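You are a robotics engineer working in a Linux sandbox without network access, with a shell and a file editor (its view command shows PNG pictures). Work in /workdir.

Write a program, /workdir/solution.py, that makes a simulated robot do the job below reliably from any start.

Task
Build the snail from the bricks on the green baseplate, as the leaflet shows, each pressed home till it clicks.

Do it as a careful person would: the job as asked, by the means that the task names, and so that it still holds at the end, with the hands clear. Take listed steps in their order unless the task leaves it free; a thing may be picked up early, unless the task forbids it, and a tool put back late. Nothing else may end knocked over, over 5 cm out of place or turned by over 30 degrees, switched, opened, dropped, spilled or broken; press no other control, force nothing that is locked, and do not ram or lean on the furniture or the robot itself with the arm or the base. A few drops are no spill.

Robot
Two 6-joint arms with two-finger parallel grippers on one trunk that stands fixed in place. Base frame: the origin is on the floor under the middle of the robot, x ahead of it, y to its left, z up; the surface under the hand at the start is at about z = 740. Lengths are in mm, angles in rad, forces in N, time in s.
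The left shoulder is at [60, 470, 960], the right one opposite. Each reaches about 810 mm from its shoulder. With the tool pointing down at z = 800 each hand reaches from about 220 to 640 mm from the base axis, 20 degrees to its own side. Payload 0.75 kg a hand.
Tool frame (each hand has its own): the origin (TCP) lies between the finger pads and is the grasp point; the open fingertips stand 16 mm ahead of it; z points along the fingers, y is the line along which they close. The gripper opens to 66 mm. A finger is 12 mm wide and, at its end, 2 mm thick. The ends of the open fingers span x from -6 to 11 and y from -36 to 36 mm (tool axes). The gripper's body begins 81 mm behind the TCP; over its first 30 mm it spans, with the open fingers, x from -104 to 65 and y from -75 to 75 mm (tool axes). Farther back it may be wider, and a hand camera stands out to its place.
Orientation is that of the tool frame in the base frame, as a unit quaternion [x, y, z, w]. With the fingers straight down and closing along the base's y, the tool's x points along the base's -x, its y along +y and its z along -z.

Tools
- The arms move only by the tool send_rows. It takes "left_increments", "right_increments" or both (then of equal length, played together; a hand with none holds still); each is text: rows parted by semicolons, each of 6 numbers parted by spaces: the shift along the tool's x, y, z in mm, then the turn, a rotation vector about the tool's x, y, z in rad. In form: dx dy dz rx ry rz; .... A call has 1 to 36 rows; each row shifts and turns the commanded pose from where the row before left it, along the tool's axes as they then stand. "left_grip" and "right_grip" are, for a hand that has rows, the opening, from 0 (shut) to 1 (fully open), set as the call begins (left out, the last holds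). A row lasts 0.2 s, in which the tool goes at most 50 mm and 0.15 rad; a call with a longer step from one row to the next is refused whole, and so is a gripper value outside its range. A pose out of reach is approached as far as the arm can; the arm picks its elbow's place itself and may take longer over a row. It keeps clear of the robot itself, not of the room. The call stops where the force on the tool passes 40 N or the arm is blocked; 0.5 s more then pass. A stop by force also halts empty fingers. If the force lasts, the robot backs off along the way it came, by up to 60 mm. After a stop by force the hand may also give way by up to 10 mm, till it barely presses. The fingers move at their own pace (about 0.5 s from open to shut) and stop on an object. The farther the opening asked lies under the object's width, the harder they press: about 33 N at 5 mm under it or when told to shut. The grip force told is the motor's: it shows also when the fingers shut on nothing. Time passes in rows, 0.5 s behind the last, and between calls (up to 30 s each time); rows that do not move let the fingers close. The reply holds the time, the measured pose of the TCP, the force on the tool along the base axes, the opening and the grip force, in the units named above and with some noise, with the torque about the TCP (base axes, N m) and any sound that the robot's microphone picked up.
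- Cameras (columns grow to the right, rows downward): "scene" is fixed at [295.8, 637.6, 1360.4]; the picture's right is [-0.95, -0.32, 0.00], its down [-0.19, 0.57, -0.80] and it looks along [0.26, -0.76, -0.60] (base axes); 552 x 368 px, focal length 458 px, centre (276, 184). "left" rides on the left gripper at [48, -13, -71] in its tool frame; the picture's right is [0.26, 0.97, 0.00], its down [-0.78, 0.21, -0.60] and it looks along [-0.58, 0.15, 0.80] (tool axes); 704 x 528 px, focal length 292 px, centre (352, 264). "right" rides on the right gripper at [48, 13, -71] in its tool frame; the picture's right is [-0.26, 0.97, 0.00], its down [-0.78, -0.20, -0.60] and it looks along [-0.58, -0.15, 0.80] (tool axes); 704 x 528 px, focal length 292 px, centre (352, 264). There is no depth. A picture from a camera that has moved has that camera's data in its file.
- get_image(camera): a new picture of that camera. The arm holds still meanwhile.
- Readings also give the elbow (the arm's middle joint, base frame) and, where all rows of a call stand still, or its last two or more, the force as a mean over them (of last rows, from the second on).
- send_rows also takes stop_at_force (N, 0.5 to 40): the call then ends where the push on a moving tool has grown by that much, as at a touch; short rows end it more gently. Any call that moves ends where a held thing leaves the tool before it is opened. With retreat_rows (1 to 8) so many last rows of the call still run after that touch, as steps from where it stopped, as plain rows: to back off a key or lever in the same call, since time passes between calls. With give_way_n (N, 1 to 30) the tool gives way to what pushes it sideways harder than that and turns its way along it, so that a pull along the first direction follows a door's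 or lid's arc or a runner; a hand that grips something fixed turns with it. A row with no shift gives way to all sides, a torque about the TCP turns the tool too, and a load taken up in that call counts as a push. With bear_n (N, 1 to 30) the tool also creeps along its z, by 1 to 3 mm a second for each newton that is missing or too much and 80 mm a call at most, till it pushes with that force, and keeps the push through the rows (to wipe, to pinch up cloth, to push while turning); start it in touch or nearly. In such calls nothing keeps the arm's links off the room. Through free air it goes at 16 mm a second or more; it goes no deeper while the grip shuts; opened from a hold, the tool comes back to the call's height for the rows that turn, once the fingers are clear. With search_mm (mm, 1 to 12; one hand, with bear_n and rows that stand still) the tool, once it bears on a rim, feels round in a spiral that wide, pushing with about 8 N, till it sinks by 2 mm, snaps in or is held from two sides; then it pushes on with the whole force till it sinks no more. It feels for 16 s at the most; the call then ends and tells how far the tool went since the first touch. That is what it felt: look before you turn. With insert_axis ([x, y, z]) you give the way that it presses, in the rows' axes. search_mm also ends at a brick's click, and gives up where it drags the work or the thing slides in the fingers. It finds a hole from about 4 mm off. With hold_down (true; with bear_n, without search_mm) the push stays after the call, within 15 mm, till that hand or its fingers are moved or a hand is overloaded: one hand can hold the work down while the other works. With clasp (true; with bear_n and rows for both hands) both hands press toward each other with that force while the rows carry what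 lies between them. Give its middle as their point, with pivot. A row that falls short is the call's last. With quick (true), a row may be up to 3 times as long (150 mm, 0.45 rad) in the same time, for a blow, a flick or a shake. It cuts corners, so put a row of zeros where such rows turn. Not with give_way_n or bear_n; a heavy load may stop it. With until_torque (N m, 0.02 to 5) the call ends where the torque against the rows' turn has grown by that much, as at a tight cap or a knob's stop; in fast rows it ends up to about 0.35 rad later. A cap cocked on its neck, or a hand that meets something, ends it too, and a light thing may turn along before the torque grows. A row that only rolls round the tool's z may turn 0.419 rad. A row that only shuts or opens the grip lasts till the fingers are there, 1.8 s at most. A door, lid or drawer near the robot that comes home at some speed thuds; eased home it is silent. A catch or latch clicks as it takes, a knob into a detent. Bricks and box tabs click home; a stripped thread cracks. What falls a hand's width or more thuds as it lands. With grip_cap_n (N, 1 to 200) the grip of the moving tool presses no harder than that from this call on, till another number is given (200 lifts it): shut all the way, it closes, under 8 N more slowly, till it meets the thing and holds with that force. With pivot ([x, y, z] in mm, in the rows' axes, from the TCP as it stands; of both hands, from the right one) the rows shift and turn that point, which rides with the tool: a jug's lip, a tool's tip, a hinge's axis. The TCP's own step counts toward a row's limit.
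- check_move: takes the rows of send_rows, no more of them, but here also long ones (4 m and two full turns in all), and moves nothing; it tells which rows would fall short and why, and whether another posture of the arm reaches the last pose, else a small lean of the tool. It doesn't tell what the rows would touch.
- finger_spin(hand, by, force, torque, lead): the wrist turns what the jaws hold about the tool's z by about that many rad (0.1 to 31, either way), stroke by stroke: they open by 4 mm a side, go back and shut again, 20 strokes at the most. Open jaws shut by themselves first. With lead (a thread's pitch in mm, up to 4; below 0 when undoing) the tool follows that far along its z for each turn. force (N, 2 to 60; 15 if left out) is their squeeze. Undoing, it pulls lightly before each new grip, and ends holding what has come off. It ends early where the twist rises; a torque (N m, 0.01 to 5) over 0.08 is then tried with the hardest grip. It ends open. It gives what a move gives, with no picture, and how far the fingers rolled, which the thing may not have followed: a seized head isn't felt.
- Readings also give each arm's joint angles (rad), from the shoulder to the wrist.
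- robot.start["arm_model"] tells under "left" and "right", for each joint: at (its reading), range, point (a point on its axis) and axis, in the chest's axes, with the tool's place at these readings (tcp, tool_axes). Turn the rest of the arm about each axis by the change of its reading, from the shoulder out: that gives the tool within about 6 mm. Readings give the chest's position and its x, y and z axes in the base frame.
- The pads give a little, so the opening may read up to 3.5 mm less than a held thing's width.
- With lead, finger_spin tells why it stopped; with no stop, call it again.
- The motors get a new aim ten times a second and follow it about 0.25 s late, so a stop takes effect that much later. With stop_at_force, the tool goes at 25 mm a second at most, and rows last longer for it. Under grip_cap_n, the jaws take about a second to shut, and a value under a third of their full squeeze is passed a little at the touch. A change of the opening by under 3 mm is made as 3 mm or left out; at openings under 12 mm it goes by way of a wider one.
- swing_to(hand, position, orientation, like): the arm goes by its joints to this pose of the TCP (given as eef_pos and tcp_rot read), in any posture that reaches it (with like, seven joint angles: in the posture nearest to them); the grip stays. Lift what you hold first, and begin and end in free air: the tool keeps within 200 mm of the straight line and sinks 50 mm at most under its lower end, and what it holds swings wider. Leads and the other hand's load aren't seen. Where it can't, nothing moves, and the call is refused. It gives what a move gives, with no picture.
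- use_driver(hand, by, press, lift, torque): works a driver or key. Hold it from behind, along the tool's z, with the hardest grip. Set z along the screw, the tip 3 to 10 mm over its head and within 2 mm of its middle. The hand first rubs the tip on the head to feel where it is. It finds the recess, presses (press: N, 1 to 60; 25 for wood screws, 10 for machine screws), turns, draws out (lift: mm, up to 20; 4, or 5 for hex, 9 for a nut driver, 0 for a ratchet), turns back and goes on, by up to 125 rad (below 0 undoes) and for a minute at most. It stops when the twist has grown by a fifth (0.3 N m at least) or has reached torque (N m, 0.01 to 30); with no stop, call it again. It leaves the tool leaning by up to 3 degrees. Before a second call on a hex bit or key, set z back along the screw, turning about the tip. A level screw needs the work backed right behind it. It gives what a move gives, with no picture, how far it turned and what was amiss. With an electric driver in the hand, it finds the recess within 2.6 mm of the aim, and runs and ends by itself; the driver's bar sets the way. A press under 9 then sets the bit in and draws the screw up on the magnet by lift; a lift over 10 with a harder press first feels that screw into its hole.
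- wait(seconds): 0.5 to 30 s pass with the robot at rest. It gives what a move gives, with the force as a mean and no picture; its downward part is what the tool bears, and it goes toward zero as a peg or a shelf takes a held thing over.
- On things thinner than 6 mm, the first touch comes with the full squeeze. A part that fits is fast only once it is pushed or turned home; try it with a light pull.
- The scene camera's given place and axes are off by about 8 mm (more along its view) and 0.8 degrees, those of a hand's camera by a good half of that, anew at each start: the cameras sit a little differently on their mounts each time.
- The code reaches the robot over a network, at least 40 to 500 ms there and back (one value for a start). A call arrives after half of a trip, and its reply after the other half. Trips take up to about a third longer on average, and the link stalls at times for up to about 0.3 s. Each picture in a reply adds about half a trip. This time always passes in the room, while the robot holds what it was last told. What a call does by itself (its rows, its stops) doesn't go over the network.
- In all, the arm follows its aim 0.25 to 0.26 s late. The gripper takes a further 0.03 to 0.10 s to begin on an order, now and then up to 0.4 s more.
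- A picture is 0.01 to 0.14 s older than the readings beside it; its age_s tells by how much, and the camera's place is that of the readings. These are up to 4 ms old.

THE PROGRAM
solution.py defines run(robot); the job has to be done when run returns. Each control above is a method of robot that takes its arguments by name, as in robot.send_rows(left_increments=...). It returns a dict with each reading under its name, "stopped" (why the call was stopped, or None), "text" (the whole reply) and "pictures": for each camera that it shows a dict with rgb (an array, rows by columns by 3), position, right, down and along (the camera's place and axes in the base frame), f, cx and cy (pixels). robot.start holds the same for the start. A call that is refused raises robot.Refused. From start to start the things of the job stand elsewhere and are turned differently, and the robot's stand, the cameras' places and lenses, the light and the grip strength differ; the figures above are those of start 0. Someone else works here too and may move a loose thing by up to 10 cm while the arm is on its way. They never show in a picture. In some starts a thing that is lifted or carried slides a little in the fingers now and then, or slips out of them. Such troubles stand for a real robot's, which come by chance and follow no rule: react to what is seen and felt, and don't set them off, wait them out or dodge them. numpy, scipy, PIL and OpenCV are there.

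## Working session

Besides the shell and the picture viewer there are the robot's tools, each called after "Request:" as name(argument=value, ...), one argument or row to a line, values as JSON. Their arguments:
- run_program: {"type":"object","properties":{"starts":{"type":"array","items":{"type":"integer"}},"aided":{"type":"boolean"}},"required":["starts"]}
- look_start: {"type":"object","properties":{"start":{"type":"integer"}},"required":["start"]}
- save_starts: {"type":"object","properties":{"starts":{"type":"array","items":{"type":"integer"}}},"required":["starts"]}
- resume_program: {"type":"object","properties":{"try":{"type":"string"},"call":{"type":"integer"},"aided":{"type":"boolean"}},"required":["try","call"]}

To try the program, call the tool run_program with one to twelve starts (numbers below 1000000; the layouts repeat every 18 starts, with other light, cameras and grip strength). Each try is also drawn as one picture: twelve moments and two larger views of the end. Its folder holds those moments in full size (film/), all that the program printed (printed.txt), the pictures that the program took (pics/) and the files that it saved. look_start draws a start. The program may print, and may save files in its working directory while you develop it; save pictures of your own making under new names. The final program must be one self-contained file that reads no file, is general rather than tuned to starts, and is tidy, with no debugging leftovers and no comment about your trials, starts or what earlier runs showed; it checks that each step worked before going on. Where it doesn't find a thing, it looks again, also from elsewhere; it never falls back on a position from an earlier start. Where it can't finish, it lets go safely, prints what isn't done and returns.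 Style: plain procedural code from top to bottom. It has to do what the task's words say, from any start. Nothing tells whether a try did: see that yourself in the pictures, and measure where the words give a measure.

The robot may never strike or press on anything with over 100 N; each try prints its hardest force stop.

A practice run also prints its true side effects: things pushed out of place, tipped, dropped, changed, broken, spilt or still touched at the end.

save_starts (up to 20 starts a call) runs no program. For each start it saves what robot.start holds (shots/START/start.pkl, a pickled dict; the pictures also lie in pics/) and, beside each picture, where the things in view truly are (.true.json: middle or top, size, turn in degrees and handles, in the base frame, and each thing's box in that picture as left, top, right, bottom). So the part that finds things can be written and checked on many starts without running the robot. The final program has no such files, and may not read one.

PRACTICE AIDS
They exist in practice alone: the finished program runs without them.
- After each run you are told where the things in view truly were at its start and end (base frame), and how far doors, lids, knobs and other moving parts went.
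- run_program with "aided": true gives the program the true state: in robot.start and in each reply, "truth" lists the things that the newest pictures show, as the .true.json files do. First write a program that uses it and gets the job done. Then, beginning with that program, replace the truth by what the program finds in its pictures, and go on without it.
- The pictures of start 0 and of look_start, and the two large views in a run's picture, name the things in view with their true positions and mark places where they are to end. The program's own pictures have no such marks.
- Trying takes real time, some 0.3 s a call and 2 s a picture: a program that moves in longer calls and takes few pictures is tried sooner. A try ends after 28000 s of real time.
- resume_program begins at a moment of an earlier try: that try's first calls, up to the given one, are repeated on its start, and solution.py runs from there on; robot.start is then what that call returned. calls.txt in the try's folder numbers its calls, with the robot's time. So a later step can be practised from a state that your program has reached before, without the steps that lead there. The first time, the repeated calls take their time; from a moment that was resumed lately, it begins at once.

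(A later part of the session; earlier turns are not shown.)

```bash
cd /workdir && cat p4_job.py
```

```text
# ---------------------------------------------------------------- what stands where

MAP_CORNER, MAP_CELL, MAP_SIZE = np.array([160.0, -720.0, TABLE]), 5.0, (130, 240)
# Ways to look along the table: how far ahead, how high and how much turned the hand is.
VANTAGES = [(450, 180, 0), (350, 170, -0.2), (540, 150, 0.4), (440, 130, -0.5)]


def built_parts():
    return [(SHAPES['base'], SAME)] + [(piece['shape'], piece['place']) for piece in world['built']]


def work():
    """Shape and pose of the baseplate and of what is built on it."""
    return [(shape, world['base'] @ place) for shape, place in built_parts()]


def obstacles(apart_from=None):
    """Shape and pose of all that stands on the table."""
    return work() + [(brick['shape'], brick['pose']) for brick in world['loose']
                     if brick is not apart_from]


def clearance(points, things):
    return min(distance_to(shape, pose, points).min() for shape, pose in things)


def map_value(name, points):
    cells = np.round((points[:, :2] - MAP_CORNER[:2]) / MAP_CELL).astype(int)
    i, j = cells.clip(0, np.array(MAP_SIZE) - 1).T
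    return world[name][j, i]


def map_table():
    """From the bare table seen so far: the room to its bounds, and the depth past its far ones."""
    covered = np.zeros(MAP_SIZE[::-1], np.uint8)
    for shape, pose in obstacles():
        cells = (apply(pose, shape['hull'])[:, :2] - MAP_CORNER[:2]) / MAP_CELL
        cv2.fillConvexPoly(covered, cv2.convexHull(cells.round().astype(np.int32)), 1)
    known = morph(world['bare'] | morph(covered, cv2.MORPH_DILATE, 5), cv2.MORPH_CLOSE, 3)
    table = largest_part(morph(morph(known, cv2.MORPH_CLOSE, 11), cv2.MORPH_OPEN, 5))
    open_air = np.maximum.accumulate(table[:, ::-1], axis=1)[:, ::-1]
    world['room'] = MAP_CELL * cv2.distanceTransform(np.uint8(table & known), cv2.DIST_L2, 3)
    world['beyond'] = MAP_CELL * cv2.distanceTransform(np.uint8(~open_air), cv2.DIST_L2, 3)
    note_map()


def cramped(points):
    """A cost for each point that is near the table's bounds, where a brick may get lost."""
    return 0.5 * (70 - map_value('room', points)).clip(0)


def overhang(points):
    """How far the points reach past the bare table, toward what may stand behind it."""
    return max(0, (map_value('beyond', points) - 0.2 * (points[:, 2] - TABLE)).max())


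def could_be(brick):
    """Whether a loose brick can be where it seems: over the table, and not inside the work."""
    spot = spot_of(brick)[None]
    if not brick['astray']:
        return clearance(spot, work()[:1]) > 4
    return map_value('room', spot)[0] > 0 and clearance(middle_of(brick)[None], work()) > 0


def bricks_in(view, surface):
    """The loose bricks in a picture; those of the fallen sorts may lie anyhow."""
    snail = np.zeros(view['mask'].shape, int)
    for piece, (shape, pose) in zip(world['built'], work()[1:]):
        snail[silhouette(view, shape, pose)] = 1 + COLOURS.index(piece['colour'])
    found, taken = [], np.zeros_like(view['mask'])
    for number, colour in enumerate(COLOURS, 1):
        kinds = {piece['shape']['kind'] for piece in world['fallen'] if piece['colour'] == colour}
        fallen = [SHAPES[kind] for kind in sorted(kinds)]
        ignored, margin = (snail == number, 7) if fallen else (snail > 0, 15)
        ignored = morph(ignored, cv2.MORPH_DILATE, margin)
        if colour == 'white' and fallen:
            surface = dict(surface, white=surface['white'] | surface['smooth'])
        for brick in find_bricks(view, surface, colour, ignored | taken, fallen, obstacles()):
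            taken |= morph(silhouette(view, brick['shape'], brick['pose']), cv2.MORPH_DILATE, 7)
            found.append(brick)
    return [brick for brick in found if could_be(brick)]


def scan(view):
    """Bring the list of loose bricks up to date with a picture. Returns those seen in it."""
    surface = surfaces(view)
    bare, seen = seen_from_above(view, surface['table'], MAP_CORNER, 1 / MAP_CELL, MAP_SIZE)
    j, i = np.mgrid[:MAP_SIZE[1], :MAP_SIZE[0]]
    eye = (view['pose'][:3, 3] - MAP_CORNER) / MAP_CELL
    world['bare'] |= seen & (bare > 0.5) & (np.hypot(i - eye[0], j - eye[1]) < 1.5 * eye[2])
    found, loose = bricks_in(view, surface), []
    for brick in world['loose']:
        area = silhouette(view, brick['shape'], brick['pose'])
        middle = brick['pose'][None, :3, 3]
        in_sight = pixels(view, middle)[1][0] and norm(middle - view['pose'][:3, 3]) < 350
        if not (in_sight and surface['table'][area & ~view['mask']].mean() > 0.8):
            loose.append(brick)
    for brick in found:
        rivals = [other for other in loose if same_spot(brick, other)]
        if all(brick['grade'] > 0.8 * other['grade'] for other in rivals):
            loose = [other for other in loose if not same_spot(brick, other)] + [brick]
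    world['loose'] = loose
    note_scan(view, found)
    return found


def middle_of(brick):
    return apply(brick['pose'], np.array([0, 0, brick['shape']['height'] / 2]))


def spot_of(brick):
    """The point of the table under a brick's middle."""
    return np.r_[middle_of(brick)[:2], TABLE]


def same_spot(brick, other):
    apart, widths = norm(spot_of(brick) - spot_of(other)), brick['shape']['b'] + other['shape']['b']
    if brick['astray'] or other['astray']:
        return same_sort(brick, other) and apart < 24
    return apart < (max(24, widths - 2) if brick['colour'] == other['colour'] else 0.7 * widths)


def same_sort(brick, other):
    return brick['colour'] == other['colour'] and brick['shape'] is other['shape']


def forget(brick):
    world['loose'] = [other for other in world['loose'] if other is not brick]


# ---------------------------------------------------------------- getting about

def travel(arm, goal, grip=None):
    """Go to a pose over whatever stands on the way."""
    start = tool(arm)
    line = np.linspace(start[:3, 3], goal[:3, 3], 20) * [1, 1, 0] + [0, 0, TABLE]
    top, leaning = TABLE + SHAPES['2x2']['top'], max(norm(pose[:2, 2]) for pose in (start, goal))
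    for shape, pose in work() if world['base'] is not None else []:
        if distance_to(shape, raised(pose, TABLE - pose[2, 3]), line).min() < 85 + 150 * leaning:
            top = max(top, pose[2, 3] + shape['top'])
    height = top + 42 + 40 * leaning
    way = [within_reach(arm, raised(pose, height - pose[2, 3]))
           for pose in (start, goal) if pose[2, 3] < height - 5]
    glide(arm, *way, goal, grip=grip)


def park(arm):
    if not arm['parked']:
        now = tool(arm)
        rest = pointing([330, 400 * arm['side'], 960], -arm['side'] * 0.5)
        glide(arm, within_reach(arm, raised(now, max(0, 890 - now[2, 3]))), rest)
        arm['parked'] = True


def call_on(name):
    """The arm of that name, with the other one out of its way."""
    park(world['left' if name == 'right' else 'right'])
    return world[name]


def overlook(arm, point, height, swing=0.0):
    """Look down on a point, with the camera facing outward but for the swing."""
    pose = pointing([point[0], point[1], TABLE + height], outward(arm, point) + swing)
    travel(arm, within_reach(arm, pose @ flat(height / 6, 0, 0)), grip=66)
    return look(arm)


def sight_baseplate(view, others=()):
    """Find the baseplate anywhere in a picture: its pose and information matrix, or None."""
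    parts, guesses = built_parts(), []
    pose = find_baseplate(view)
    if pose is not None:
        guesses = [(guess, 0.35) for guess in alike_poses(SHAPES['base'], pose)
                   if world['built'] or np.cos(yaw_of(guess) - world['heading']) >= 0]
    if world['base'] is not None:
        guesses.append((track(view, world['base'], parts, others)[0], 0.6))
    best, found = 0, None
    for guess, enough in guesses:
        pose, information = fit(view, guess, parts, others, slack=(50, 0.3))
        match, evidence = rate(view, pose, parts, others)
        if match > enough and evidence > best:
            best, found = evidence, (pose, information)
    if found:
        world['heading'] = yaw_of(found[0])
    return found


def calibrate_on_baseplate(arm, views):
    """Calibrate on these views and on more from round the baseplate. Returns the latter."""
    vantages = [(160, 0.6), (140, -0.6)]
    for _ in range(3):
        sightings, more = [], []

        def write_down(view):
            found = sight_baseplate(view)
            if found:
                sightings.append((view, inv(view['pose']) @ found[0], found[1]))
                world['base'] = flat(*found[0][:2, 3], TABLE, yaw_of(found[0]))

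        for view in views:
            write_down(view)
        if world['base'] is None:
            raise Setback('the baseplate is not seen')
        for height, swing in vantages:
            more.append(overlook(arm, world['base'][:3, 3], height, swing))
            write_down(more[-1])
        base = calibrate(arm, sightings) if len(sightings) > 2 else None
        if base is not None:
            world['base'] = base
            return more
        views, vantages = [], [(190, 0), (160, 0.8), (160, -0.8), (130, 0.3), (130, -0.3)]
    raise Setback('the camera could not be calibrated')


def sweep(arm, x, height, swing):
    """Pictures from along the arm's side of the table."""
    views = []
    for y in range(-470, 0, 90) if arm['side'] < 0 else range(400, 0, -90):
        lean = -0.15 if abs(y) > 100 else 0.05
        pose = pointing([x, y, TABLE + height], -arm['side'] * (1.31 + swing), lean)
        travel(arm, within_reach(arm, pose), grip=66)
        views.append(look(arm))
    return views


def survey(x, height, swing):
    """Look over the whole table with both hands; the first time, calibrate them too."""
    for brick in world['loose']:
        brick['grade'] = 0
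    for name in ('right', 'left'):
        arm = call_on(name)
        anchor(arm)
        views = sweep(arm, x, height, swing)
        if arm['mount'] is arm['given_mount']:
            arm['corners'] = finger_corners(views, arm['mount'])
            known = world['base']
            views += calibrate_on_baseplate(arm, views)
            if name == 'left' and norm(gap(world['base'], known)[:2]) < 32:
                relocate(arm, gap(world['base'], known)[:3] * [1, 1, 0])
                world['base'] = known
        for view in views:
            scan(placed_view(arm, view))
    map_table()
    note_loose()


def refind_baseplate(arm):
    """Look for the baseplate round where it last was."""
    for height, swing in ((150, 0), (200, 0.5), (200, -0.5), (240, 0)):
        view = overlook(arm, world['base'][:3, 3], height, swing)
        found = sight_baseplate(view)
        if found:
            world['base'] = found[0]
            scan(view)
            return
    raise Setback('the baseplate is not seen')


# ---------------------------------------------------------------- picking and putting

WIDEST = 56
# The hand's lean on taking a brick and on letting it go, to turn it onto another face.
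TURNING_LEANS = [(0.78, -0.72), (-0.72, 0.78), (0.78, -0.45), (-0.45, 0.78),
                 (0.62, -0.55), (-0.55, 0.62)]


def grasp_on(shape, yaw, lean=0.0, higher=0.0):
    """The tool's pose in a piece's axes, and the width between the fingers."""
    a, b, sin, cos = shape['a'], shape['b'], abs(np.sin(yaw)), abs(np.cos(yaw))
    slope = shape['kind'] == 'slope'
    tips = 0 if shape['height'] < BRICK or (slope and sin > cos) else 6 + higher
    tips = max(tips, 10 * (shape['kind'] == 'round'))
    middle = [-3 * slope * cos, 0, tips + 6 * (np.cos(lean) + np.sin(lean))]
    width = min(2 * (b * cos + a * sin), (2 * b + 13 * sin) / max(cos, 0.1))
    return pointing(middle, yaw, lean) @ flat(0, 0, 6 - TIP), width


def awkwardness(arm, pose, width, things):
    """A cost for having the open hand at a pose; infinite where it cannot be."""
    q = posture(arm, pose)
    if q is None or stretch(arm, raised(pose, 45)) > 596 or abs(q[SPIN]) > 2.9:
        return np.inf
    points = apply(pose, hand_points(width + 16))
    room = clearance(points, things)
    if room < 0.5:
        return np.inf
    return (8 * max(0, 7 - room) + 2 * overhang(points) + 3 * abs(q[SPIN]) + 10 * abs(q[ROLL])
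            + max(0, stretch(arm, pose) - 570) + 60 * norm(pose[:2, 2]))


def grasp_options(arm, brick, grasps):
    """The ways to take a brick, the easiest first: cost, its pose, the grasp and the width."""
    options, things = [], obstacles(apart_from=brick)
    for pose in alike_poses(brick['shape'], brick['pose']):
        for grasp, width, extra in grasps:
            cost = extra + awkwardness(arm, pose @ grasp, width, things)
            if cost < np.inf and width < WIDEST:
                options.append((cost, pose, grasp, width))
    return sorted(options, key=lambda option: option[0])


def hand_yaw(piece):
    """The hand faces the snail's head; for the round bricks, which stand abreast, across it."""
    across = np.pi / 2 if piece['shape']['kind'] == 'round' else 0
    return across - yaw_of(piece['place'])


def building_grasp(brick, piece):
    """The way for the right hand to take a brick for that piece's place; else None."""
    grasp, width = grasp_on(piece['shape'], hand_yaw(piece))
    options = grasp_options(world['right'], brick, [(grasp, width, 0)])
    return options[0] if options and options[0][0] < 70 else None


def holds(arm):
    held = arm['held']
    return held is not None and held['narrowest'] < arm['width'] < held['widest']


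def close_on(arm, brick, pose, grasp, width):
    """Go down round a brick and shut the hand on it."""
    goal, shape = pose @ grasp, brick['shape']
    for leeway in (2.5, 3.5, 5):
        glide(arm, raised(goal, 24), step=10, grip=width + 18)
        glide(arm, raised(goal, 6), step=5)
        sink(arm, goal[2, 3] - (2 if shape['height'] < BRICK else 0))
        miss = gap(tool(arm), goal)
        if norm(miss[:2]) < leeway and miss[2] > -3.5:
            break
        note('regrasp', miss[:3], arm['lag'] * 1000)
        glide(arm, raised(goal, 24), step=10)
        anchor(arm)
    else:
        raise Setback('the fingers did not get round the brick')
    set_grip(arm, 0)
    place = inv(tool(arm)) @ pose
    place[1, 3] = 0
    arm['held'] = dict(colour=brick['colour'], shape=shape, place=place, higher=0,
                       lying=resting(shape['hull'], pose[:3, :3]),
                       narrowest=min(width, 2 * shape['b']) - 7, widest=width + 3)
    note('grasp miss', miss[:3], 'width', arm['width'])
    if not holds(arm):
        raise Setback('the brick is not well in the hand')


def let_go(arm):
    """Stop pushing, slacken the grip so that the brick does not spring away, and open."""
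    ease_off(arm)
    opening = arm['width'] + 13
    if holds(arm):
        for grip, squeeze in ((0, 14), (0, 6), (0, 2), (opening, 2)):
            send(arm, [], grip, rest=2, squeeze=squeeze)
    arm['held'] = None
    send(arm, [], opening, rest=3)


def find_again(view, brick):
    """The brick as a picture from close by shows it near its last place; else None."""
< truncated lines 359-683 >
...   if pose is None:
            start, end = building_place()
            if not clear_way(swept(start, end), 9):
                drag_baseplate(start, end)
        else:
            world.update(base=pose, heading=yaw_of(pose))
            if not clear_way(work()[:1], 3):
                return
    raise Setback('the baseplate could not be brought within reach')


# ---------------------------------------------------------------- building

def see_held(arm, view):
    """Measure how the brick sits in the fingers; it has slid only if that is clearly seen."""
    held, hand = arm['held'], tool(arm)
    if not holds(arm):
        raise Setback('the brick slipped out')
    parts, last = [(held['shape'], SAME)], held.get('seen', held['place'])
    slides = grid(span(10, 1), [0], span(8, 1), span(0.36, 0.04), axis=1)
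    slid = seek(view, hand, [(held['shape'], last)], slides, sigma=2.0)[0] @ last
    kept = fit(view, hand @ last, parts, slack=(1.5, 0.008))[0]
    slid = fit(view, slid, parts, slack=(2, 0.03), widths=(4, 2.5, 1.5, 1, 0.8))[0]
    better = rate(view, slid, parts)[0] - rate(view, kept, parts)[0]
    middle = apply(slid, np.array([[0, 0, held['shape']['height'] / 2]]))
    has_slid = better > (0.08 if 'seen' in held else 0.02) and clearance(middle, obstacles()) > 0
    pose = slid if has_slid else kept
    if has_slid or 'seen' not in held:
        held['seen'] = inv(hand) @ pose
    ray = pose[:3, 3] - view['pose'][:3, 3]
    pose = flat(*(ray / ray[2] * held['higher'])) @ pose
    held['place'] = inv(hand) @ pose
    note_slid(has_slid)
    return pose


def see_work(view, others):
    """Measure where the baseplate and what is built on it now are."""
    pose, match = track(view, world['base'], built_parts(), others)
    if match < 0.5:
        found = sight_baseplate(view, others)
        if found is None:
            raise Setback('the baseplate is not where it was')
        pose = found[0]
    world['base'] = pose


def misfit(piece, pose):
    """How far the piece's studs are off their places sideways, and how high it stands."""
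    place = world['base'] @ piece['place']
    if piece['shape']['kind'] == 'round':
        x, y, z = apply(inv(place), pose[:3, 3])
        return np.hypot(x, y), z
    shape = piece['shape']
    feet = grid([8 - shape['a'], shape['a'] - 8], [-8, 8])[:, :3, 3]
    off = apply(inv(place) @ pose, feet) - feet
    return norm(off[:, :2], axis=1).max(), off[:, 2].mean()


def stands_near_place(piece, pose):
    misfits = [misfit(piece, alike) for alike in alike_poses(piece['shape'], pose)]
    return any(sideways < 5 and height < 7 for sideways, height in misfits)


def check_hand_and_work(arm, piece):
    view = look(arm)
    pose = see_held(arm, view)
    see_work(view, [(piece['shape'], pose)])
    note_work(arm, view, piece, pose)
    return misfit(piece, pose)


def on_its_studs(sideways, height):
    """Whether a piece has sunk from the tops of the studs onto their rims."""
    return sideways < np.interp(height, [3.0, 3.8, 4.6, 4.7], [2.0, 1.0, 0.6, 0])


def hand_for(arm, piece, height, back=0.0):
    """The tool's pose that has the held brick at a height over its place, off its neighbour."""
    before = world['built'][-1]['place'] if world['built'] else SAME
    away = piece['place'][:3, 3] - before[:3, 3]
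    away *= back / norm(away) if abs(away[2]) < 1 else 0
    return world['base'] @ flat(*away[:2], height) @ piece['place'] @ inv(arm['held']['place'])


def come_down(arm, piece):
    """Bring the held brick to where a short swing of the shoulder will land it on its studs."""
    q = posture(arm, hand_for(arm, piece, STUD_HEIGHT, 0.5))
    if q is None:
        raise Setback('the baseplate has been moved out of reach')
    glide(arm, hand_for(arm, piece, 26, 4), step=10)
    landing, jacobian = forward(arm, q + arm['error'])
    rise = 5 * jacobian[:, SHOULDER] / jacobian[2, SHOULDER]
    glide(arm, frame(turn(rise[3:]) @ landing[:3, :3], landing[:3, 3] + rise[:3]), step=4)


def lift_off(arm, piece, height):
    """Lift the held piece off the studs bit by bit. Returns False if the work lifts with it."""
    level = (world['base'] @ piece['place'])[2, 3]
    for rise in (3, 3.5, 4.5, 5, 5.5, 6):
        swing_shoulder(arm, rise)
        if check_hand_and_work(arm, piece)[1] > max(5, height + 1):
            return True
        lifted = (world['base'] @ piece['place'])[2, 3] - level
        if lifted > 2:
            note('sticks', lifted)
            swing_shoulder(arm, -lifted, force=4)
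            return False
    raise Setback('the brick does not lift')


def seat(arm, piece):
    """Set the held piece on its studs, trying till it sinks onto their rims, and let go.

    A round brick shows too little to judge its distance by: each touch on the stud corrects
    that, and only a click or its sticking tells that it is on.
    """
    single, touching = piece['shape']['kind'] == 'round', False
    world.update(clicked=False, on_place=piece)
    sideways, height = check_hand_and_work(arm, piece)
    for tries_left in range(24, -1, -1):
        if (touching or height < 5) and not lift_off(arm, piece, height):
            break
        if not tries_left:
            raise Setback('the brick did not go onto its studs')
        if single and touching and sideways < 3:
            arm['held']['higher'] += 0.7 * np.clip(STUD_HEIGHT - height, -3, 3)
            check_hand_and_work(arm, piece)
        goal = hand_for(arm, piece, STUD_HEIGHT)
        height, miss = landing_miss(arm, goal)
        touching = 0.8 < height < 9 and norm(miss[:2]) < 3.5 and norm(miss[3:]) < 0.027
        if touching:
            nudge(arm, goal, piece['shape']['radius'])
            swing_shoulder(arm, -landing_miss(arm, goal)[0], force=6)
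        else:
            note('again', height, miss[:2], np.degrees(miss[3:]))
            come_down(arm, piece)
        sideways, height = check_hand_and_work(arm, piece)
        if single and touching and sideways < 1.5:
            push_till_click(arm, (3, 6))
            note('pushed', _D.get('force'), world['clicked'])
        if world['clicked'] or (not single and on_its_studs(sideways, height)):
            break
    if single:
        push_till_click(arm, (3, 6, 9, 12))
    let_go(arm)


def pressing_pose(piece):
    """The fingertips on the middle of those of a piece's studs that have studs under them."""
    shape = piece['shape']
    under = np.vstack([apply(place, part['studs']) for part, place in built_parts()])
    feet = apply(piece['place'], shape['studs'] * [1, 1, 0])
    borne = norm(feet[:, None] - under, axis=2).min(1) < 1
    middle = shape['studs'][borne].mean(0) + [4 * (shape['kind'] == 'slope'), 0, STUD_HEIGHT + TIP]
    return world['base'] @ piece['place'] @ pointing(middle, hand_yaw(piece))


def inspect(arm, piece):
    """The pose of a piece that was left on its place, as seen from just over it."""
    glide(arm, raised(pressing_pose(piece), 30), step=10)
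    view, parts = look(arm), [(piece['shape'], SAME)]
    see_work(view, [(piece['shape'], world['base'] @ piece['place'])])
    others = work()
    near = grid(span(7, 1), span(7, 1), [0, 2, 4], span(0.16, 0.04))
    pose = seek(view, world['base'] @ piece['place'], parts, near, others)[0]
    pose = fit(view, pose, parts, others, slack=(2, 0.008))[0]
    note_work(arm, view, piece, pose, others)
    sideways, height = misfit(piece, pose)
    if rate(view, pose, parts, others)[0] < 0.42 + 0.03 * min(sideways, 7) or height < -2.4:
        world['on_place'] = None
        raise Setback('the brick is not on its place')
    return pose


def push_till_click(arm, forces):
    """Push down harder and harder till there is a click or the hand gives way; then ease off."""
    resting, floor = arm['aim'].copy(), tool(arm)[2, 3] - 9
    for force in forces:
        if world['clicked'] or tool(arm)[2, 3] < floor:
            break
        note_force(force)
        if not bear(arm, resting, force):
            return
    bear(arm, resting, 0)


def press(arm, piece):
    """Press a piece home with the fingertips."""
    top, studs = pressing_pose(piece), len(piece['shape']['studs'])
    glide(arm, raised(top, 20), step=10, grip=14 if studs > 1 else 0)
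    glide(arm, raised(top, 6), step=4)
    swing_shoulder(arm, top[2, 3] - tool(arm)[2, 3] + 1, force=3)
    push_till_click(arm, range(min(6 + 2 * studs, 18), 44 + 2 * studs if studs > 1 else 28, 4))
    note('pressed', _D.get('force'), world['clicked'], gap(top, tool(arm))[:3])
    swing_shoulder(arm, 6)
    set_grip(arm, 50)


def see_home(arm, piece):
    """Press a piece that stands on its place till it is home; seat it anew if it stands askew."""
    presses = 0
    for _ in range(12):
        pose = inspect(arm, piece)
        sideways, height = misfit(piece, pose)
        if sideways < 3 and (height < 4.5 if world['clicked'] else height < 2 and presses > 1):
            world['on_place'] = None
            return
        square = sideways < 1.4 and height < (3.8 if presses else 5.5)
        if presses < 4 and (square or sideways < 2.5 and height < 3):
            press(arm, piece)
            presses += 1
        else:
            close_on(arm, piece, pose, *grasp_on(piece['shape'], hand_yaw(piece)))
            seat(arm, piece)
            presses = 0
    raise Setback('the brick is not home')


def fix(arm, piece):
    """Fit the held brick in its place."""
    travel(arm, hand_for(arm, piece, 45))
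    world.update(clicked=False, on_place=piece)
    anchor(arm)
    check_hand_and_work(arm, piece)
    come_down(arm, piece)
    seat(arm, piece)
    see_home(arm, piece)


def to_do():
    return [piece for piece in PIECES if not any(piece is done for done in world['built'])]


def missing():
    """The pieces still to be built in of whose sort too few are known on the table."""
    return [piece for piece in to_do() if sum(same_sort(piece, brick) for brick in world['loose'])
            < sum(same_sort(piece, other) for other in to_do())]


def empty_hand(arm):
    """Put down on the table what the hand holds, unless that already stands on its place."""
    if holds(arm):
        held = dict(arm['held'], pose=tool(arm) @ arm['held']['place'])
        if not (world['on_place'] and stands_near_place(world['on_place'], held['pose'])):
            world['on_place'] = None
            target = put_option(arm, held, held['lying'] @ inv(held['place']), arm['width'],
                                free_spots(held['shape'], obstacles()), lambda foot: True)
            if target:
                return put(arm, target[1] @ held['lying'])
    let_go(arm)


def recover():
    """After a setback: empty the hands and look about, also for bricks that may have fallen."""
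    if 'room' in world:
        world['fallen'] += missing()
        for arm in (world['right'], world['left']):
            if not arm['parked']:
                empty_hand(arm)
                scan(overlook(arm, tool(arm)[:3, 3], 130))
        refind_baseplate(call_on('right'))


def work_on(piece, vantages):
    """Do the next step that a piece needs. Returns True once it is home."""
    arm = world['right']
    if world['on_place']:
        travel(call_on('right'), raised(pressing_pose(piece), 30), grip=50)
        anchor(arm)
        see_home(arm, piece)
        return True
    if vantages and missing() or 'room' not in world:
        survey(*vantages.pop(0))
        return False
    for brick in world['loose']:
        if brick['astray']:
            if not could_be(brick):
                forget(brick)
            elif same_sort(brick, piece) and stands_near_place(piece, brick['pose']):
                forget(brick)
                world.update(clicked=False, on_place=piece)
            else:
                set_right(brick)
            return False
    ready_baseplate()
    bricks = sorted((brick for brick in world['loose'] if same_sort(brick, piece)),
                    key=lambda brick: reach_of('right', spot_of(brick)))
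    if not bricks:
        raise Setback('no such brick is seen')
    for brick in bricks:
        option = building_grasp(brick, piece)
        if option:
            if not pick(call_on('right'), brick, option):
                return False
            fix(arm, piece)
            return True
    bring_in(bricks[0], piece)
    return False


def add_piece(piece):
    """Find a brick for the piece and build it in. Returns whether that was done."""
    vantages, troubled, setbacks = list(VANTAGES), False, 0
    world['fallen'] = [brick for brick in world['loose'] if brick['astray']]
    for _ in range(40):
        try:
            if troubled:
                recover()
                troubled = False
            if work_on(piece, vantages):
                return True
        except (Setback, world['robot'].Refused) as setback:
            note('SETBACK', setback)
            troubled, setbacks = True, setbacks + 1
            vantages = vantages or VANTAGES[setbacks % len(VANTAGES):][:1]
            if setbacks > 12:
                break
    return False


def lies_on(piece, other):
    """Whether a piece sits on studs of the other."""
    feet = apply(piece['place'], piece['shape']['studs'] * [1, 1, 0])
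    return norm(feet[:, None] - apply(other['place'], other['shape']['studs']), axis=2).min() < 1


def go_over_snail():
    """Something may have come off: press each uppermost piece home again, or put it back."""
    for piece in list(world['built']):
        if not any(lies_on(other, piece) for other in world['built']):
            world.update(built=[other for other in world['built'] if other is not piece],
                         on_place=piece, clicked=False)
            if add_piece(piece):
                world['built'].append(piece)


def withdraw(arm):
    """Empty the hand and take it away from the work, in a few tries if need be."""
    for _ in range(4):
        try:
            if not arm['parked']:
                empty_hand(arm)
            return park(arm)
        except (Setback, world['robot'].Refused) as setback:
            print('The %s hand is not yet clear: %s' % (arm['name'], setback))


def run(robot):
    world.clear()
    world.update(robot=robot, base=None, heading=0.0, loose=[], fallen=[], built=[], on_place=None,
                 clicks=0, bare=np.zeros(MAP_SIZE[::-1], bool))
    for name in ('left', 'right'):
        world[name] = make_arm(robot.start, name)
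    for piece in PIECES:
        note('=== PIECE', len(world['built']), piece['colour'], piece['shape']['kind'])
        if not add_piece(piece):
            break
        world['built'].append(piece)
        if world['clicks'] < len(world['built']):
            go_over_snail()
        world['clicks'] = len(world['built'])
    for name in ('right', 'left'):
        withdraw(world[name])
    for piece in to_do():
        print('Not built in:', piece['colour'], piece['shape']['kind'])
```

```bash
cd /workdir && sed -n 355,690p p4_job.py
```

```text
def find_again(view, brick):
    """The brick as a picture from close by shows it near its last place; else None."""
    forget(brick)
    there = [seen for seen in scan(view) if norm(spot_of(seen) - spot_of(brick)) < 25
             and (seen['colour'] == brick['colour'] or not brick['astray'])]
    if there:
        return next((seen for seen in there if same_sort(seen, brick)), None)
    shape = brick['shape']
    lying = resting(shape['hull'], brick['pose'][:3, :3]) if brick['astray'] else SAME
    foot = np.r_[spot_of(brick)[:2], brick['floor']]
    pose = best_pose(view, shape, lying, foot, (18, 18)) @ lying
    note('by edges', rate(view, pose, [(shape, SAME)])[0])
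    seen = dict(brick, pose=pose if brick['astray'] else levelled(pose))
    if rate(view, pose, [(shape, SAME)])[0] < 0.68 or not could_be(seen):
        return None
    world['loose'].append(seen)
    return seen


def pick(arm, brick, option):
    """Make sure of a brick from close by and lift it. Returns False if another grasp is due."""
    cost, expected, grasp, width = option
    travel(arm, raised(expected @ grasp, 45), grip=66)
    anchor(arm)
    seen = find_again(look(arm), brick)
    if seen is None:
        raise Setback('the brick is not where it was')
    change = min((gap(expected, pose) for pose in alike_poses(seen['shape'], seen['pose'])),
                 key=lambda change: norm(change[3:]))
    spin = 0 if seen['shape']['kind'] == 'round' and not seen['astray'] else change[5]
    pose = frame(turn([0, 0, spin]) @ expected[:3, :3], expected[:3, 3] + change[:3])
    note('pick', arm['name'], seen['colour'], seen['shape']['kind'], pose[:3, 3], 'off', change, 'lean', norm(grasp[:2, 2]), 'cost', cost, 'ASTRAY' * bool(seen['astray']))
    if seen['astray'] != brick['astray'] or norm(change[3:5]) > 0.3:
        return False
    if (norm(change[:3]) + 30 * abs(spin) > 1.5
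            and awkwardness(arm, pose @ grasp, width, obstacles(seen)) > cost + 40):
        return False
    forget(seen)
    close_on(arm, seen, pose, grasp, width)
    glide(arm, within_reach(arm, raised(tool(arm), 42)), step=12)
    if not holds(arm):
        raise Setback('the brick slipped out')
    return True


def put(arm, pose):
    """Set the held brick down on the table and leave it."""
    held = arm['held']
    goal = pose @ inv(held['place'])
    travel(arm, raised(goal, 40))
    if not holds(arm):
        raise Setback('the brick slipped out')
    world['loose'].append(dict(colour=held['colour'], shape=held['shape'], pose=pose, grade=0,
                               astray=pose[2, 2] < 0.9, floor=TABLE))
    glide(arm, raised(goal, 8), step=5)
    sink(arm, goal[2, 3] - 1.5)
    let_go(arm)
    glide(arm, within_reach(arm, raised(goal, 45)), step=12)


def free_spots(shape, things):
    """Points of the table with room for a brick and the fingers."""
    spots = grid(np.arange(240, 680, 12), np.arange(-560, 400, 12), [TABLE])[:, :3, 3]
    spots = spots[map_value('room', spots) > shape['radius'] + 14]
    for other, pose in things:
        spots = spots[distance_to(other, pose, spots) > shape['radius'] + 20]
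    return spots


def put_option(arm, brick, grasp, width, spots, suits):
    """The cost of the easiest and safest spot that suits and the brick's pose there; else None."""
    things, best = obstacles(apart_from=brick), None
    shoulder = arm['point'][SHOULDER]
    reach = norm(spots[:, :2] - shoulder[:2], axis=1) - arm['hand_length'] * norm(grasp[:2, 2])
    spots = spots[(reach > 280) & (reach < 585)]
    costs = 0.05 * norm(spots - brick['pose'][:3, 3], axis=1) + cramped(spots)
    order = np.argsort(costs)
    order = np.r_[order[:16], order[16::max(1, len(order) // 24)]]
    for spot, cost in zip(spots[order], costs[order]):
        for swing in (0, 0.6, -0.6, 1.5, -1.5):
            pose = flat(*spot, outward(arm, spot) + swing - yaw_of(grasp) + np.pi)
            total = cost + awkwardness(arm, pose @ grasp, width, things)
            if total < (best[0] if best else np.inf) and suits(pose):
                best = total, pose
    return best


def ways_to_take(brick):
    """The easiest grasp for each hand and lean: arm, option and the hand's pose on letting go."""
    shape, ways = brick['shape'], []
    sides = np.arange(0, 2 * np.pi / shape['alike'] - 0.01, np.pi / 2)
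    manners = [(0, 0, 0), (0, 6, 25), (0.3, 0, 25), (-0.3, 0, 25), (0.6, 0, 50), (-0.6, 0, 50)]
    if shape['kind'] == 'round':
        manners = manners[:2]
    for lean in (0, 0.15, 0.3, 0.45, 0.6, 0.7):
        grasps = [(*grasp_on(shape, side + askew, lean, higher),
                   extra + 40 * (shape['kind'] == 'slope') * abs(np.sin(side)))
                  for side in sides for askew, higher, extra in manners]
        ways += [(arm, option, option[2]) for arm in (world['right'], world['left'])
                 for option in grasp_options(arm, brick, grasps)[:1]]
    return ways


def ways_to_take_fallen(brick, things, leans, askews=(0,)):
    """As ways_to_take, for a brick that lies anyhow; leans pairs those on taking and on letting go.

    Ways that turn the brick are given only if they bring it nearer to upright.
    """
    shape, pose, ways = brick['shape'], brick['pose'], []
    hull = apply(pose, shape['hull'])
    middle = apply(pose, np.array([0, 0, 5 if shape['kind'] == 'slope' else shape['height'] / 2]))
    sides = [(np.arctan2(y, x) + side, abs(z)) for x, y, z in pose[:3, :3].T if abs(z) < 0.72
             for side in (-np.pi / 2, np.pi / 2)]
    too_long = abs(pose[2, 1]) > 0.7 and 2 * shape['a'] > WIDEST
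    for (side, slant), askew, (lean, release_lean) in itertools.product(sides, askews, leans):
        if lean != release_lean and slant > 0.45:
            continue
        lowest = max(brick['floor'], hull[:, 2].min()) + 2 + 6 * (np.cos(lean) + abs(np.sin(lean)))
        pads = [*middle[:2], max(middle[2], lowest)]
        hand = pointing(pads, side + askew, lean) @ flat(0, 0, 6 - TIP)
        width = 2 * np.abs((hull - middle) @ hand[:3, 1]).max()
        release = pointing([0, 0, 0], 0, release_lean)
        after = release @ inv(hand) @ pose
        bottom = np.r_[apply(after, shape['hull']), apply(release, hand_points(width))][:, 2].min()
        release = flat(*-spot_of(dict(brick, pose=after))[:2], 1 - bottom) @ release
        righted = after[2, 2] > (-0.5 if pose[2, 2] < -0.85 else 0.5)
        if width < WIDEST and (lean == release_lean or too_long or righted):
            for arm in (world['right'], world['left']):
                cost = awkwardness(arm, hand, width, things) + 80 * abs(askew) + 200 * slant ** 2
                cost += 200 * (1.5 - abs(lean - release_lean)) * (lean != release_lean)
                if cost < np.inf:
                    ways.append((arm, (cost, pose, inv(pose) @ hand, width), release))
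    return ways


def shift_brick(brick, spots, suits=lambda pose: True, ways=None):
    """Carry a brick to one of the spots with either hand. Returns False if there is no way."""
    if ways is None and brick['astray']:
        leans = [(lean, lean) for lean in (0, 0.3, -0.3, 0.6, -0.6, 0.78, -0.72)]
        ways = ways_to_take_fallen(brick, obstacles(apart_from=brick), leans, span(0.5, 0.25))
    elif ways is None:
        ways = ways_to_take(brick)
    plans = []
    for arm, option, release in sorted(ways, key=lambda way: way[1][0])[:16]:
        if all(option[0] < plan[0] for plan in plans):
            lying = release @ inv(option[2])
            target = put_option(arm, brick, release, option[3], spots,
                                lambda foot: suits(foot @ lying))
            if target:
                plans.append((option[0] + target[0], arm['name'], option, target[1] @ lying))
    if not plans:
        return False
    _, name, option, pose = min(plans, key=lambda plan: plan[0])
    arm = call_on(name)
    note('shift', name, brick['colour'], brick['shape']['kind'], brick['pose'][:3, 3], 'to', pose[:3, 3], 'up', brick['pose'][2, 2], pose[2, 2])
    if pick(arm, brick, option):
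        put(arm, pose)
        if brick['astray']:
            scan(overlook(arm, pose[:3, 3], 110))
    return True


def reach_of(name, points):
    return norm(points[..., :2] - world[name]['point'][SHOULDER][:2], axis=-1)


def make_room(brick, within):
    """Carry off the nearest brick that is near this one or in the hand-over, if one can be."""
    point = spot_of(brick)

    def out_of_the_way(spots):
        return np.minimum(norm(spots - point, axis=-1) - 100, reach_of('left', spots) - 720)

    for other in sorted(world['loose'], key=lambda other: norm(spot_of(other) - point)):
        spot = spot_of(other)
        if other is not brick and norm(spot - point) < within and out_of_the_way(spot) < 0:
            spots = free_spots(other['shape'], obstacles(apart_from=other))
            if shift_brick(other, spots[out_of_the_way(spots) > 10]):
                return True
    return False


def set_right(brick):
    """Do one step toward having a fallen brick upright on the table."""
    things = obstacles(apart_from=brick)
    spots = free_spots(brick['shape'], things)

    def can_be_turned(pose):
        return ways_to_take_fallen(dict(brick, pose=pose, floor=TABLE), things, TURNING_LEANS[:2])

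    if brick['pose'][2, 2] < 0.8 and (
            shift_brick(brick, spots, ways=ways_to_take_fallen(brick, things, TURNING_LEANS))
            or shift_brick(brick, spots, can_be_turned)):
        return
    if not (shift_brick(brick, spots[norm(spots - spot_of(brick), axis=1) > 70])
            or make_room(brick, 90)):
        forget(brick)
        raise Setback('a fallen brick cannot be reached')


def bring_in(brick, piece):
    """Do one step toward having a brick where the right hand can build with it."""
    things, point = obstacles(apart_from=brick), brick['pose'][:3, 3]
    grasp, width = grasp_on(brick['shape'], hand_yaw(piece))

    def suits(pose):
        return any(awkwardness(world['right'], alike @ grasp, width, things) < 35
                   for alike in alike_poses(brick['shape'], pose))

    spots = free_spots(brick['shape'], things)
    reach = reach_of('right', spots)
    if not (shift_brick(brick, spots[reach < 575], suits)
            or shift_brick(brick, spots[reach < min(660, reach_of('right', point) - 40)])
            or make_room(brick, np.inf)):
        forget(brick)
        raise Setback('the brick cannot be reached')


# ---------------------------------------------------------------- the baseplate's place

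def easy_to_build_on(base):
    """Whether the right hand reaches all places well, and faces roughly along the snail."""
    reach = reach_of('right', apply(base, np.array([[-80, 0, 0], [64, 0, 0]])))
    askew = wrapped(yaw_of(base) - outward(world['right'], base[:3, 3]))
    margin = 1 if world['built'] else 0
    return (reach.min() > 320 - 40 * margin and reach.max() < 565 + 15 * margin
            and abs(askew) < 0.9 + 0.35 * margin)


def swept(start, end):
    """The baseplate at poses along its way."""
    return [(SHAPES['base'], flat(*(start[:3, 3] + way[:3]), yaw_of(start) + way[5]))
            for way in np.linspace(np.zeros(6), gap(start, end), 9)]


def crept(base):
    """The baseplate at the end of the job: each pressing draws it a little toward the shoulder."""
    angle, distance = outward(world['right'], base[:3, 3]), 2 * len(to_do())
    return [(SHAPES['base'], flat(-distance * np.cos(angle), -distance * np.sin(angle), 0) @ base)]


def in_the_way(things, margin=9):
    return [brick for brick in world['loose']
            if clearance(spot_of(brick)[None], things) < brick['shape']['radius'] + margin]


def building_place():
    """Where to draw the baseplate to: near, over few bricks, clear of edges and the hand-over."""
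    arm, options = world['right'], []
    handover = free_spots(SHAPES['2x4'], [])
    handover = handover[(reach_of('right', handover) < 575) & (reach_of('left', handover) < 660)]
    reaches, angles = (410, 440, 470), np.arange(0, 1.1, 0.07)
    for reach, angle, askew in itertools.product(reaches, angles, span(0.6, 0.2)):
        middle = arm['point'][SHOULDER][:2] + reach * np.array([np.cos(angle), np.sin(angle)])
        place = flat(*middle, TABLE, angle + askew)
        start = min(alike_poses(SHAPES['base'], world['base'])[:1 if world['built'] else 2],
                    key=lambda pose: abs(gap(pose, place)[5]))
        way, change = swept(start, place), gap(start, place)
        hulls = [apply(pose, shape['hull']) for shape, pose in way[4:] + crept(place)]
        room = map_value('room', np.vstack(hulls)).min()
        blocked = (distance_to(SHAPES['base'], place, handover) < 56).sum() / max(1, len(handover))
        cost = (50 * len(in_the_way(way)) + 0.3 * norm(change[:2]) + 30 * abs(change[5])
                + 40 * abs(askew) + 20 * max(0, 18 - room) + cramped(hulls[-1]).max()
                + 250 * blocked ** 2)
        options.append((cost, start, place))
    return min(options, key=lambda option: option[0])[1:]


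def baseplate_grip(arm, start, end):
    """The tool's pose in the baseplate's axes for holding four studs in a line."""
    things, options = obstacles()[1:], []
    holds_at = [(x, 0, yaw) for x in np.arange(-88, 89, PITCH) for yaw in (0, np.pi)]
    holds_at += [(x, 8, yaw) for x in span(48, PITCH) for yaw in (np.pi / 2, -np.pi / 2)]
    for x, y, yaw in holds_at:
        for lean in (0, 0.15, 0.3, 0.45, 0.6):
            grip = pointing([x, y, THIN], yaw, lean) @ flat(-4 if lean else 0, 0, -TIP - 4 * lean)
            cost = awkwardness(arm, start @ grip, 44, things) + 0.4 * abs(x)
            if cost < np.inf:
                options.append((cost, grip))
    for _, grip in sorted(options, key=lambda option: option[0]):
        if all(posture(arm, raised(pose @ grip, height)) is not None
               for _, pose in swept(start, end) for height in (-4, 40)):
            return grip
    raise Setback('the baseplate is out of reach')


def drag_baseplate(start, end):
    """Take the baseplate by its studs and draw it along the table."""
    arm = call_on('right')
    grip = baseplate_grip(arm, start, end)
    note('drag plate', start[:2, 3], np.degrees(yaw_of(start)), 'to', end[:2, 3], np.degrees(yaw_of(end)), 'lean', norm(grip[:2, 2]))
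    travel(arm, within_reach(arm, raised(start @ grip, 70)), grip=66)
    anchor(arm)
    world.update(base=start, heading=yaw_of(start))
    see_work(look(arm), ())
    if norm(gap(start, world['base'])[:2]) > 12:
        return
    way = [pose @ grip for _, pose in swept(world['base'], end)]
    glide(arm, raised(way[0], 24), step=10, grip=60)
    glide(arm, raised(way[0], 10), step=5)
    glide(arm, raised(way[0], -4), step=4, touching=True)
    set_grip(arm, 48)
    note('drag grip', arm['width'], gap(way[0], tool(arm))[:3])
    glide(arm, *(raised(pose, -3) for pose in way[1:]), step=12, touching=True)
    set_grip(arm, 60)
    swing_shoulder(arm, 5)
    glide(arm, raised(way[-1], 40), step=10)
    world.update(base=end, heading=yaw_of(end))
    refind_baseplate(arm)


def clear_way(way, margin):
    """Carry off one of the bricks in the baseplate's way. Returns False if there is none to."""
    for brick in in_the_way(way, margin):
        spots = free_spots(brick['shape'], obstacles(apart_from=brick) + way + crept(way[-1][1]))
        handy = (reach_of('right', spots) < 575) & (reach_of('left', spots) > 700)
        if shift_brick(brick, spots[handy]) or shift_brick(brick, spots):
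            return True
    return False


def ready_baseplate():
    """Draw the baseplate along till it is easy to build on, and keep the bricks clear of it."""
    for _ in range(25):
        poses = alike_poses(SHAPES['base'], world['base'])[:1 if world['built'] else 2]
        pose = next(filter(easy_to_build_on, poses), None)
        if pose is None:
            start, end = building_place()
            if not clear_way(swept(start, end), 9):
                drag_baseplate(start, end)
        else:
            world.update(base=pose, heading=yaw_of(pose))
            if not clear_way(work()[:1], 3):
                return
```

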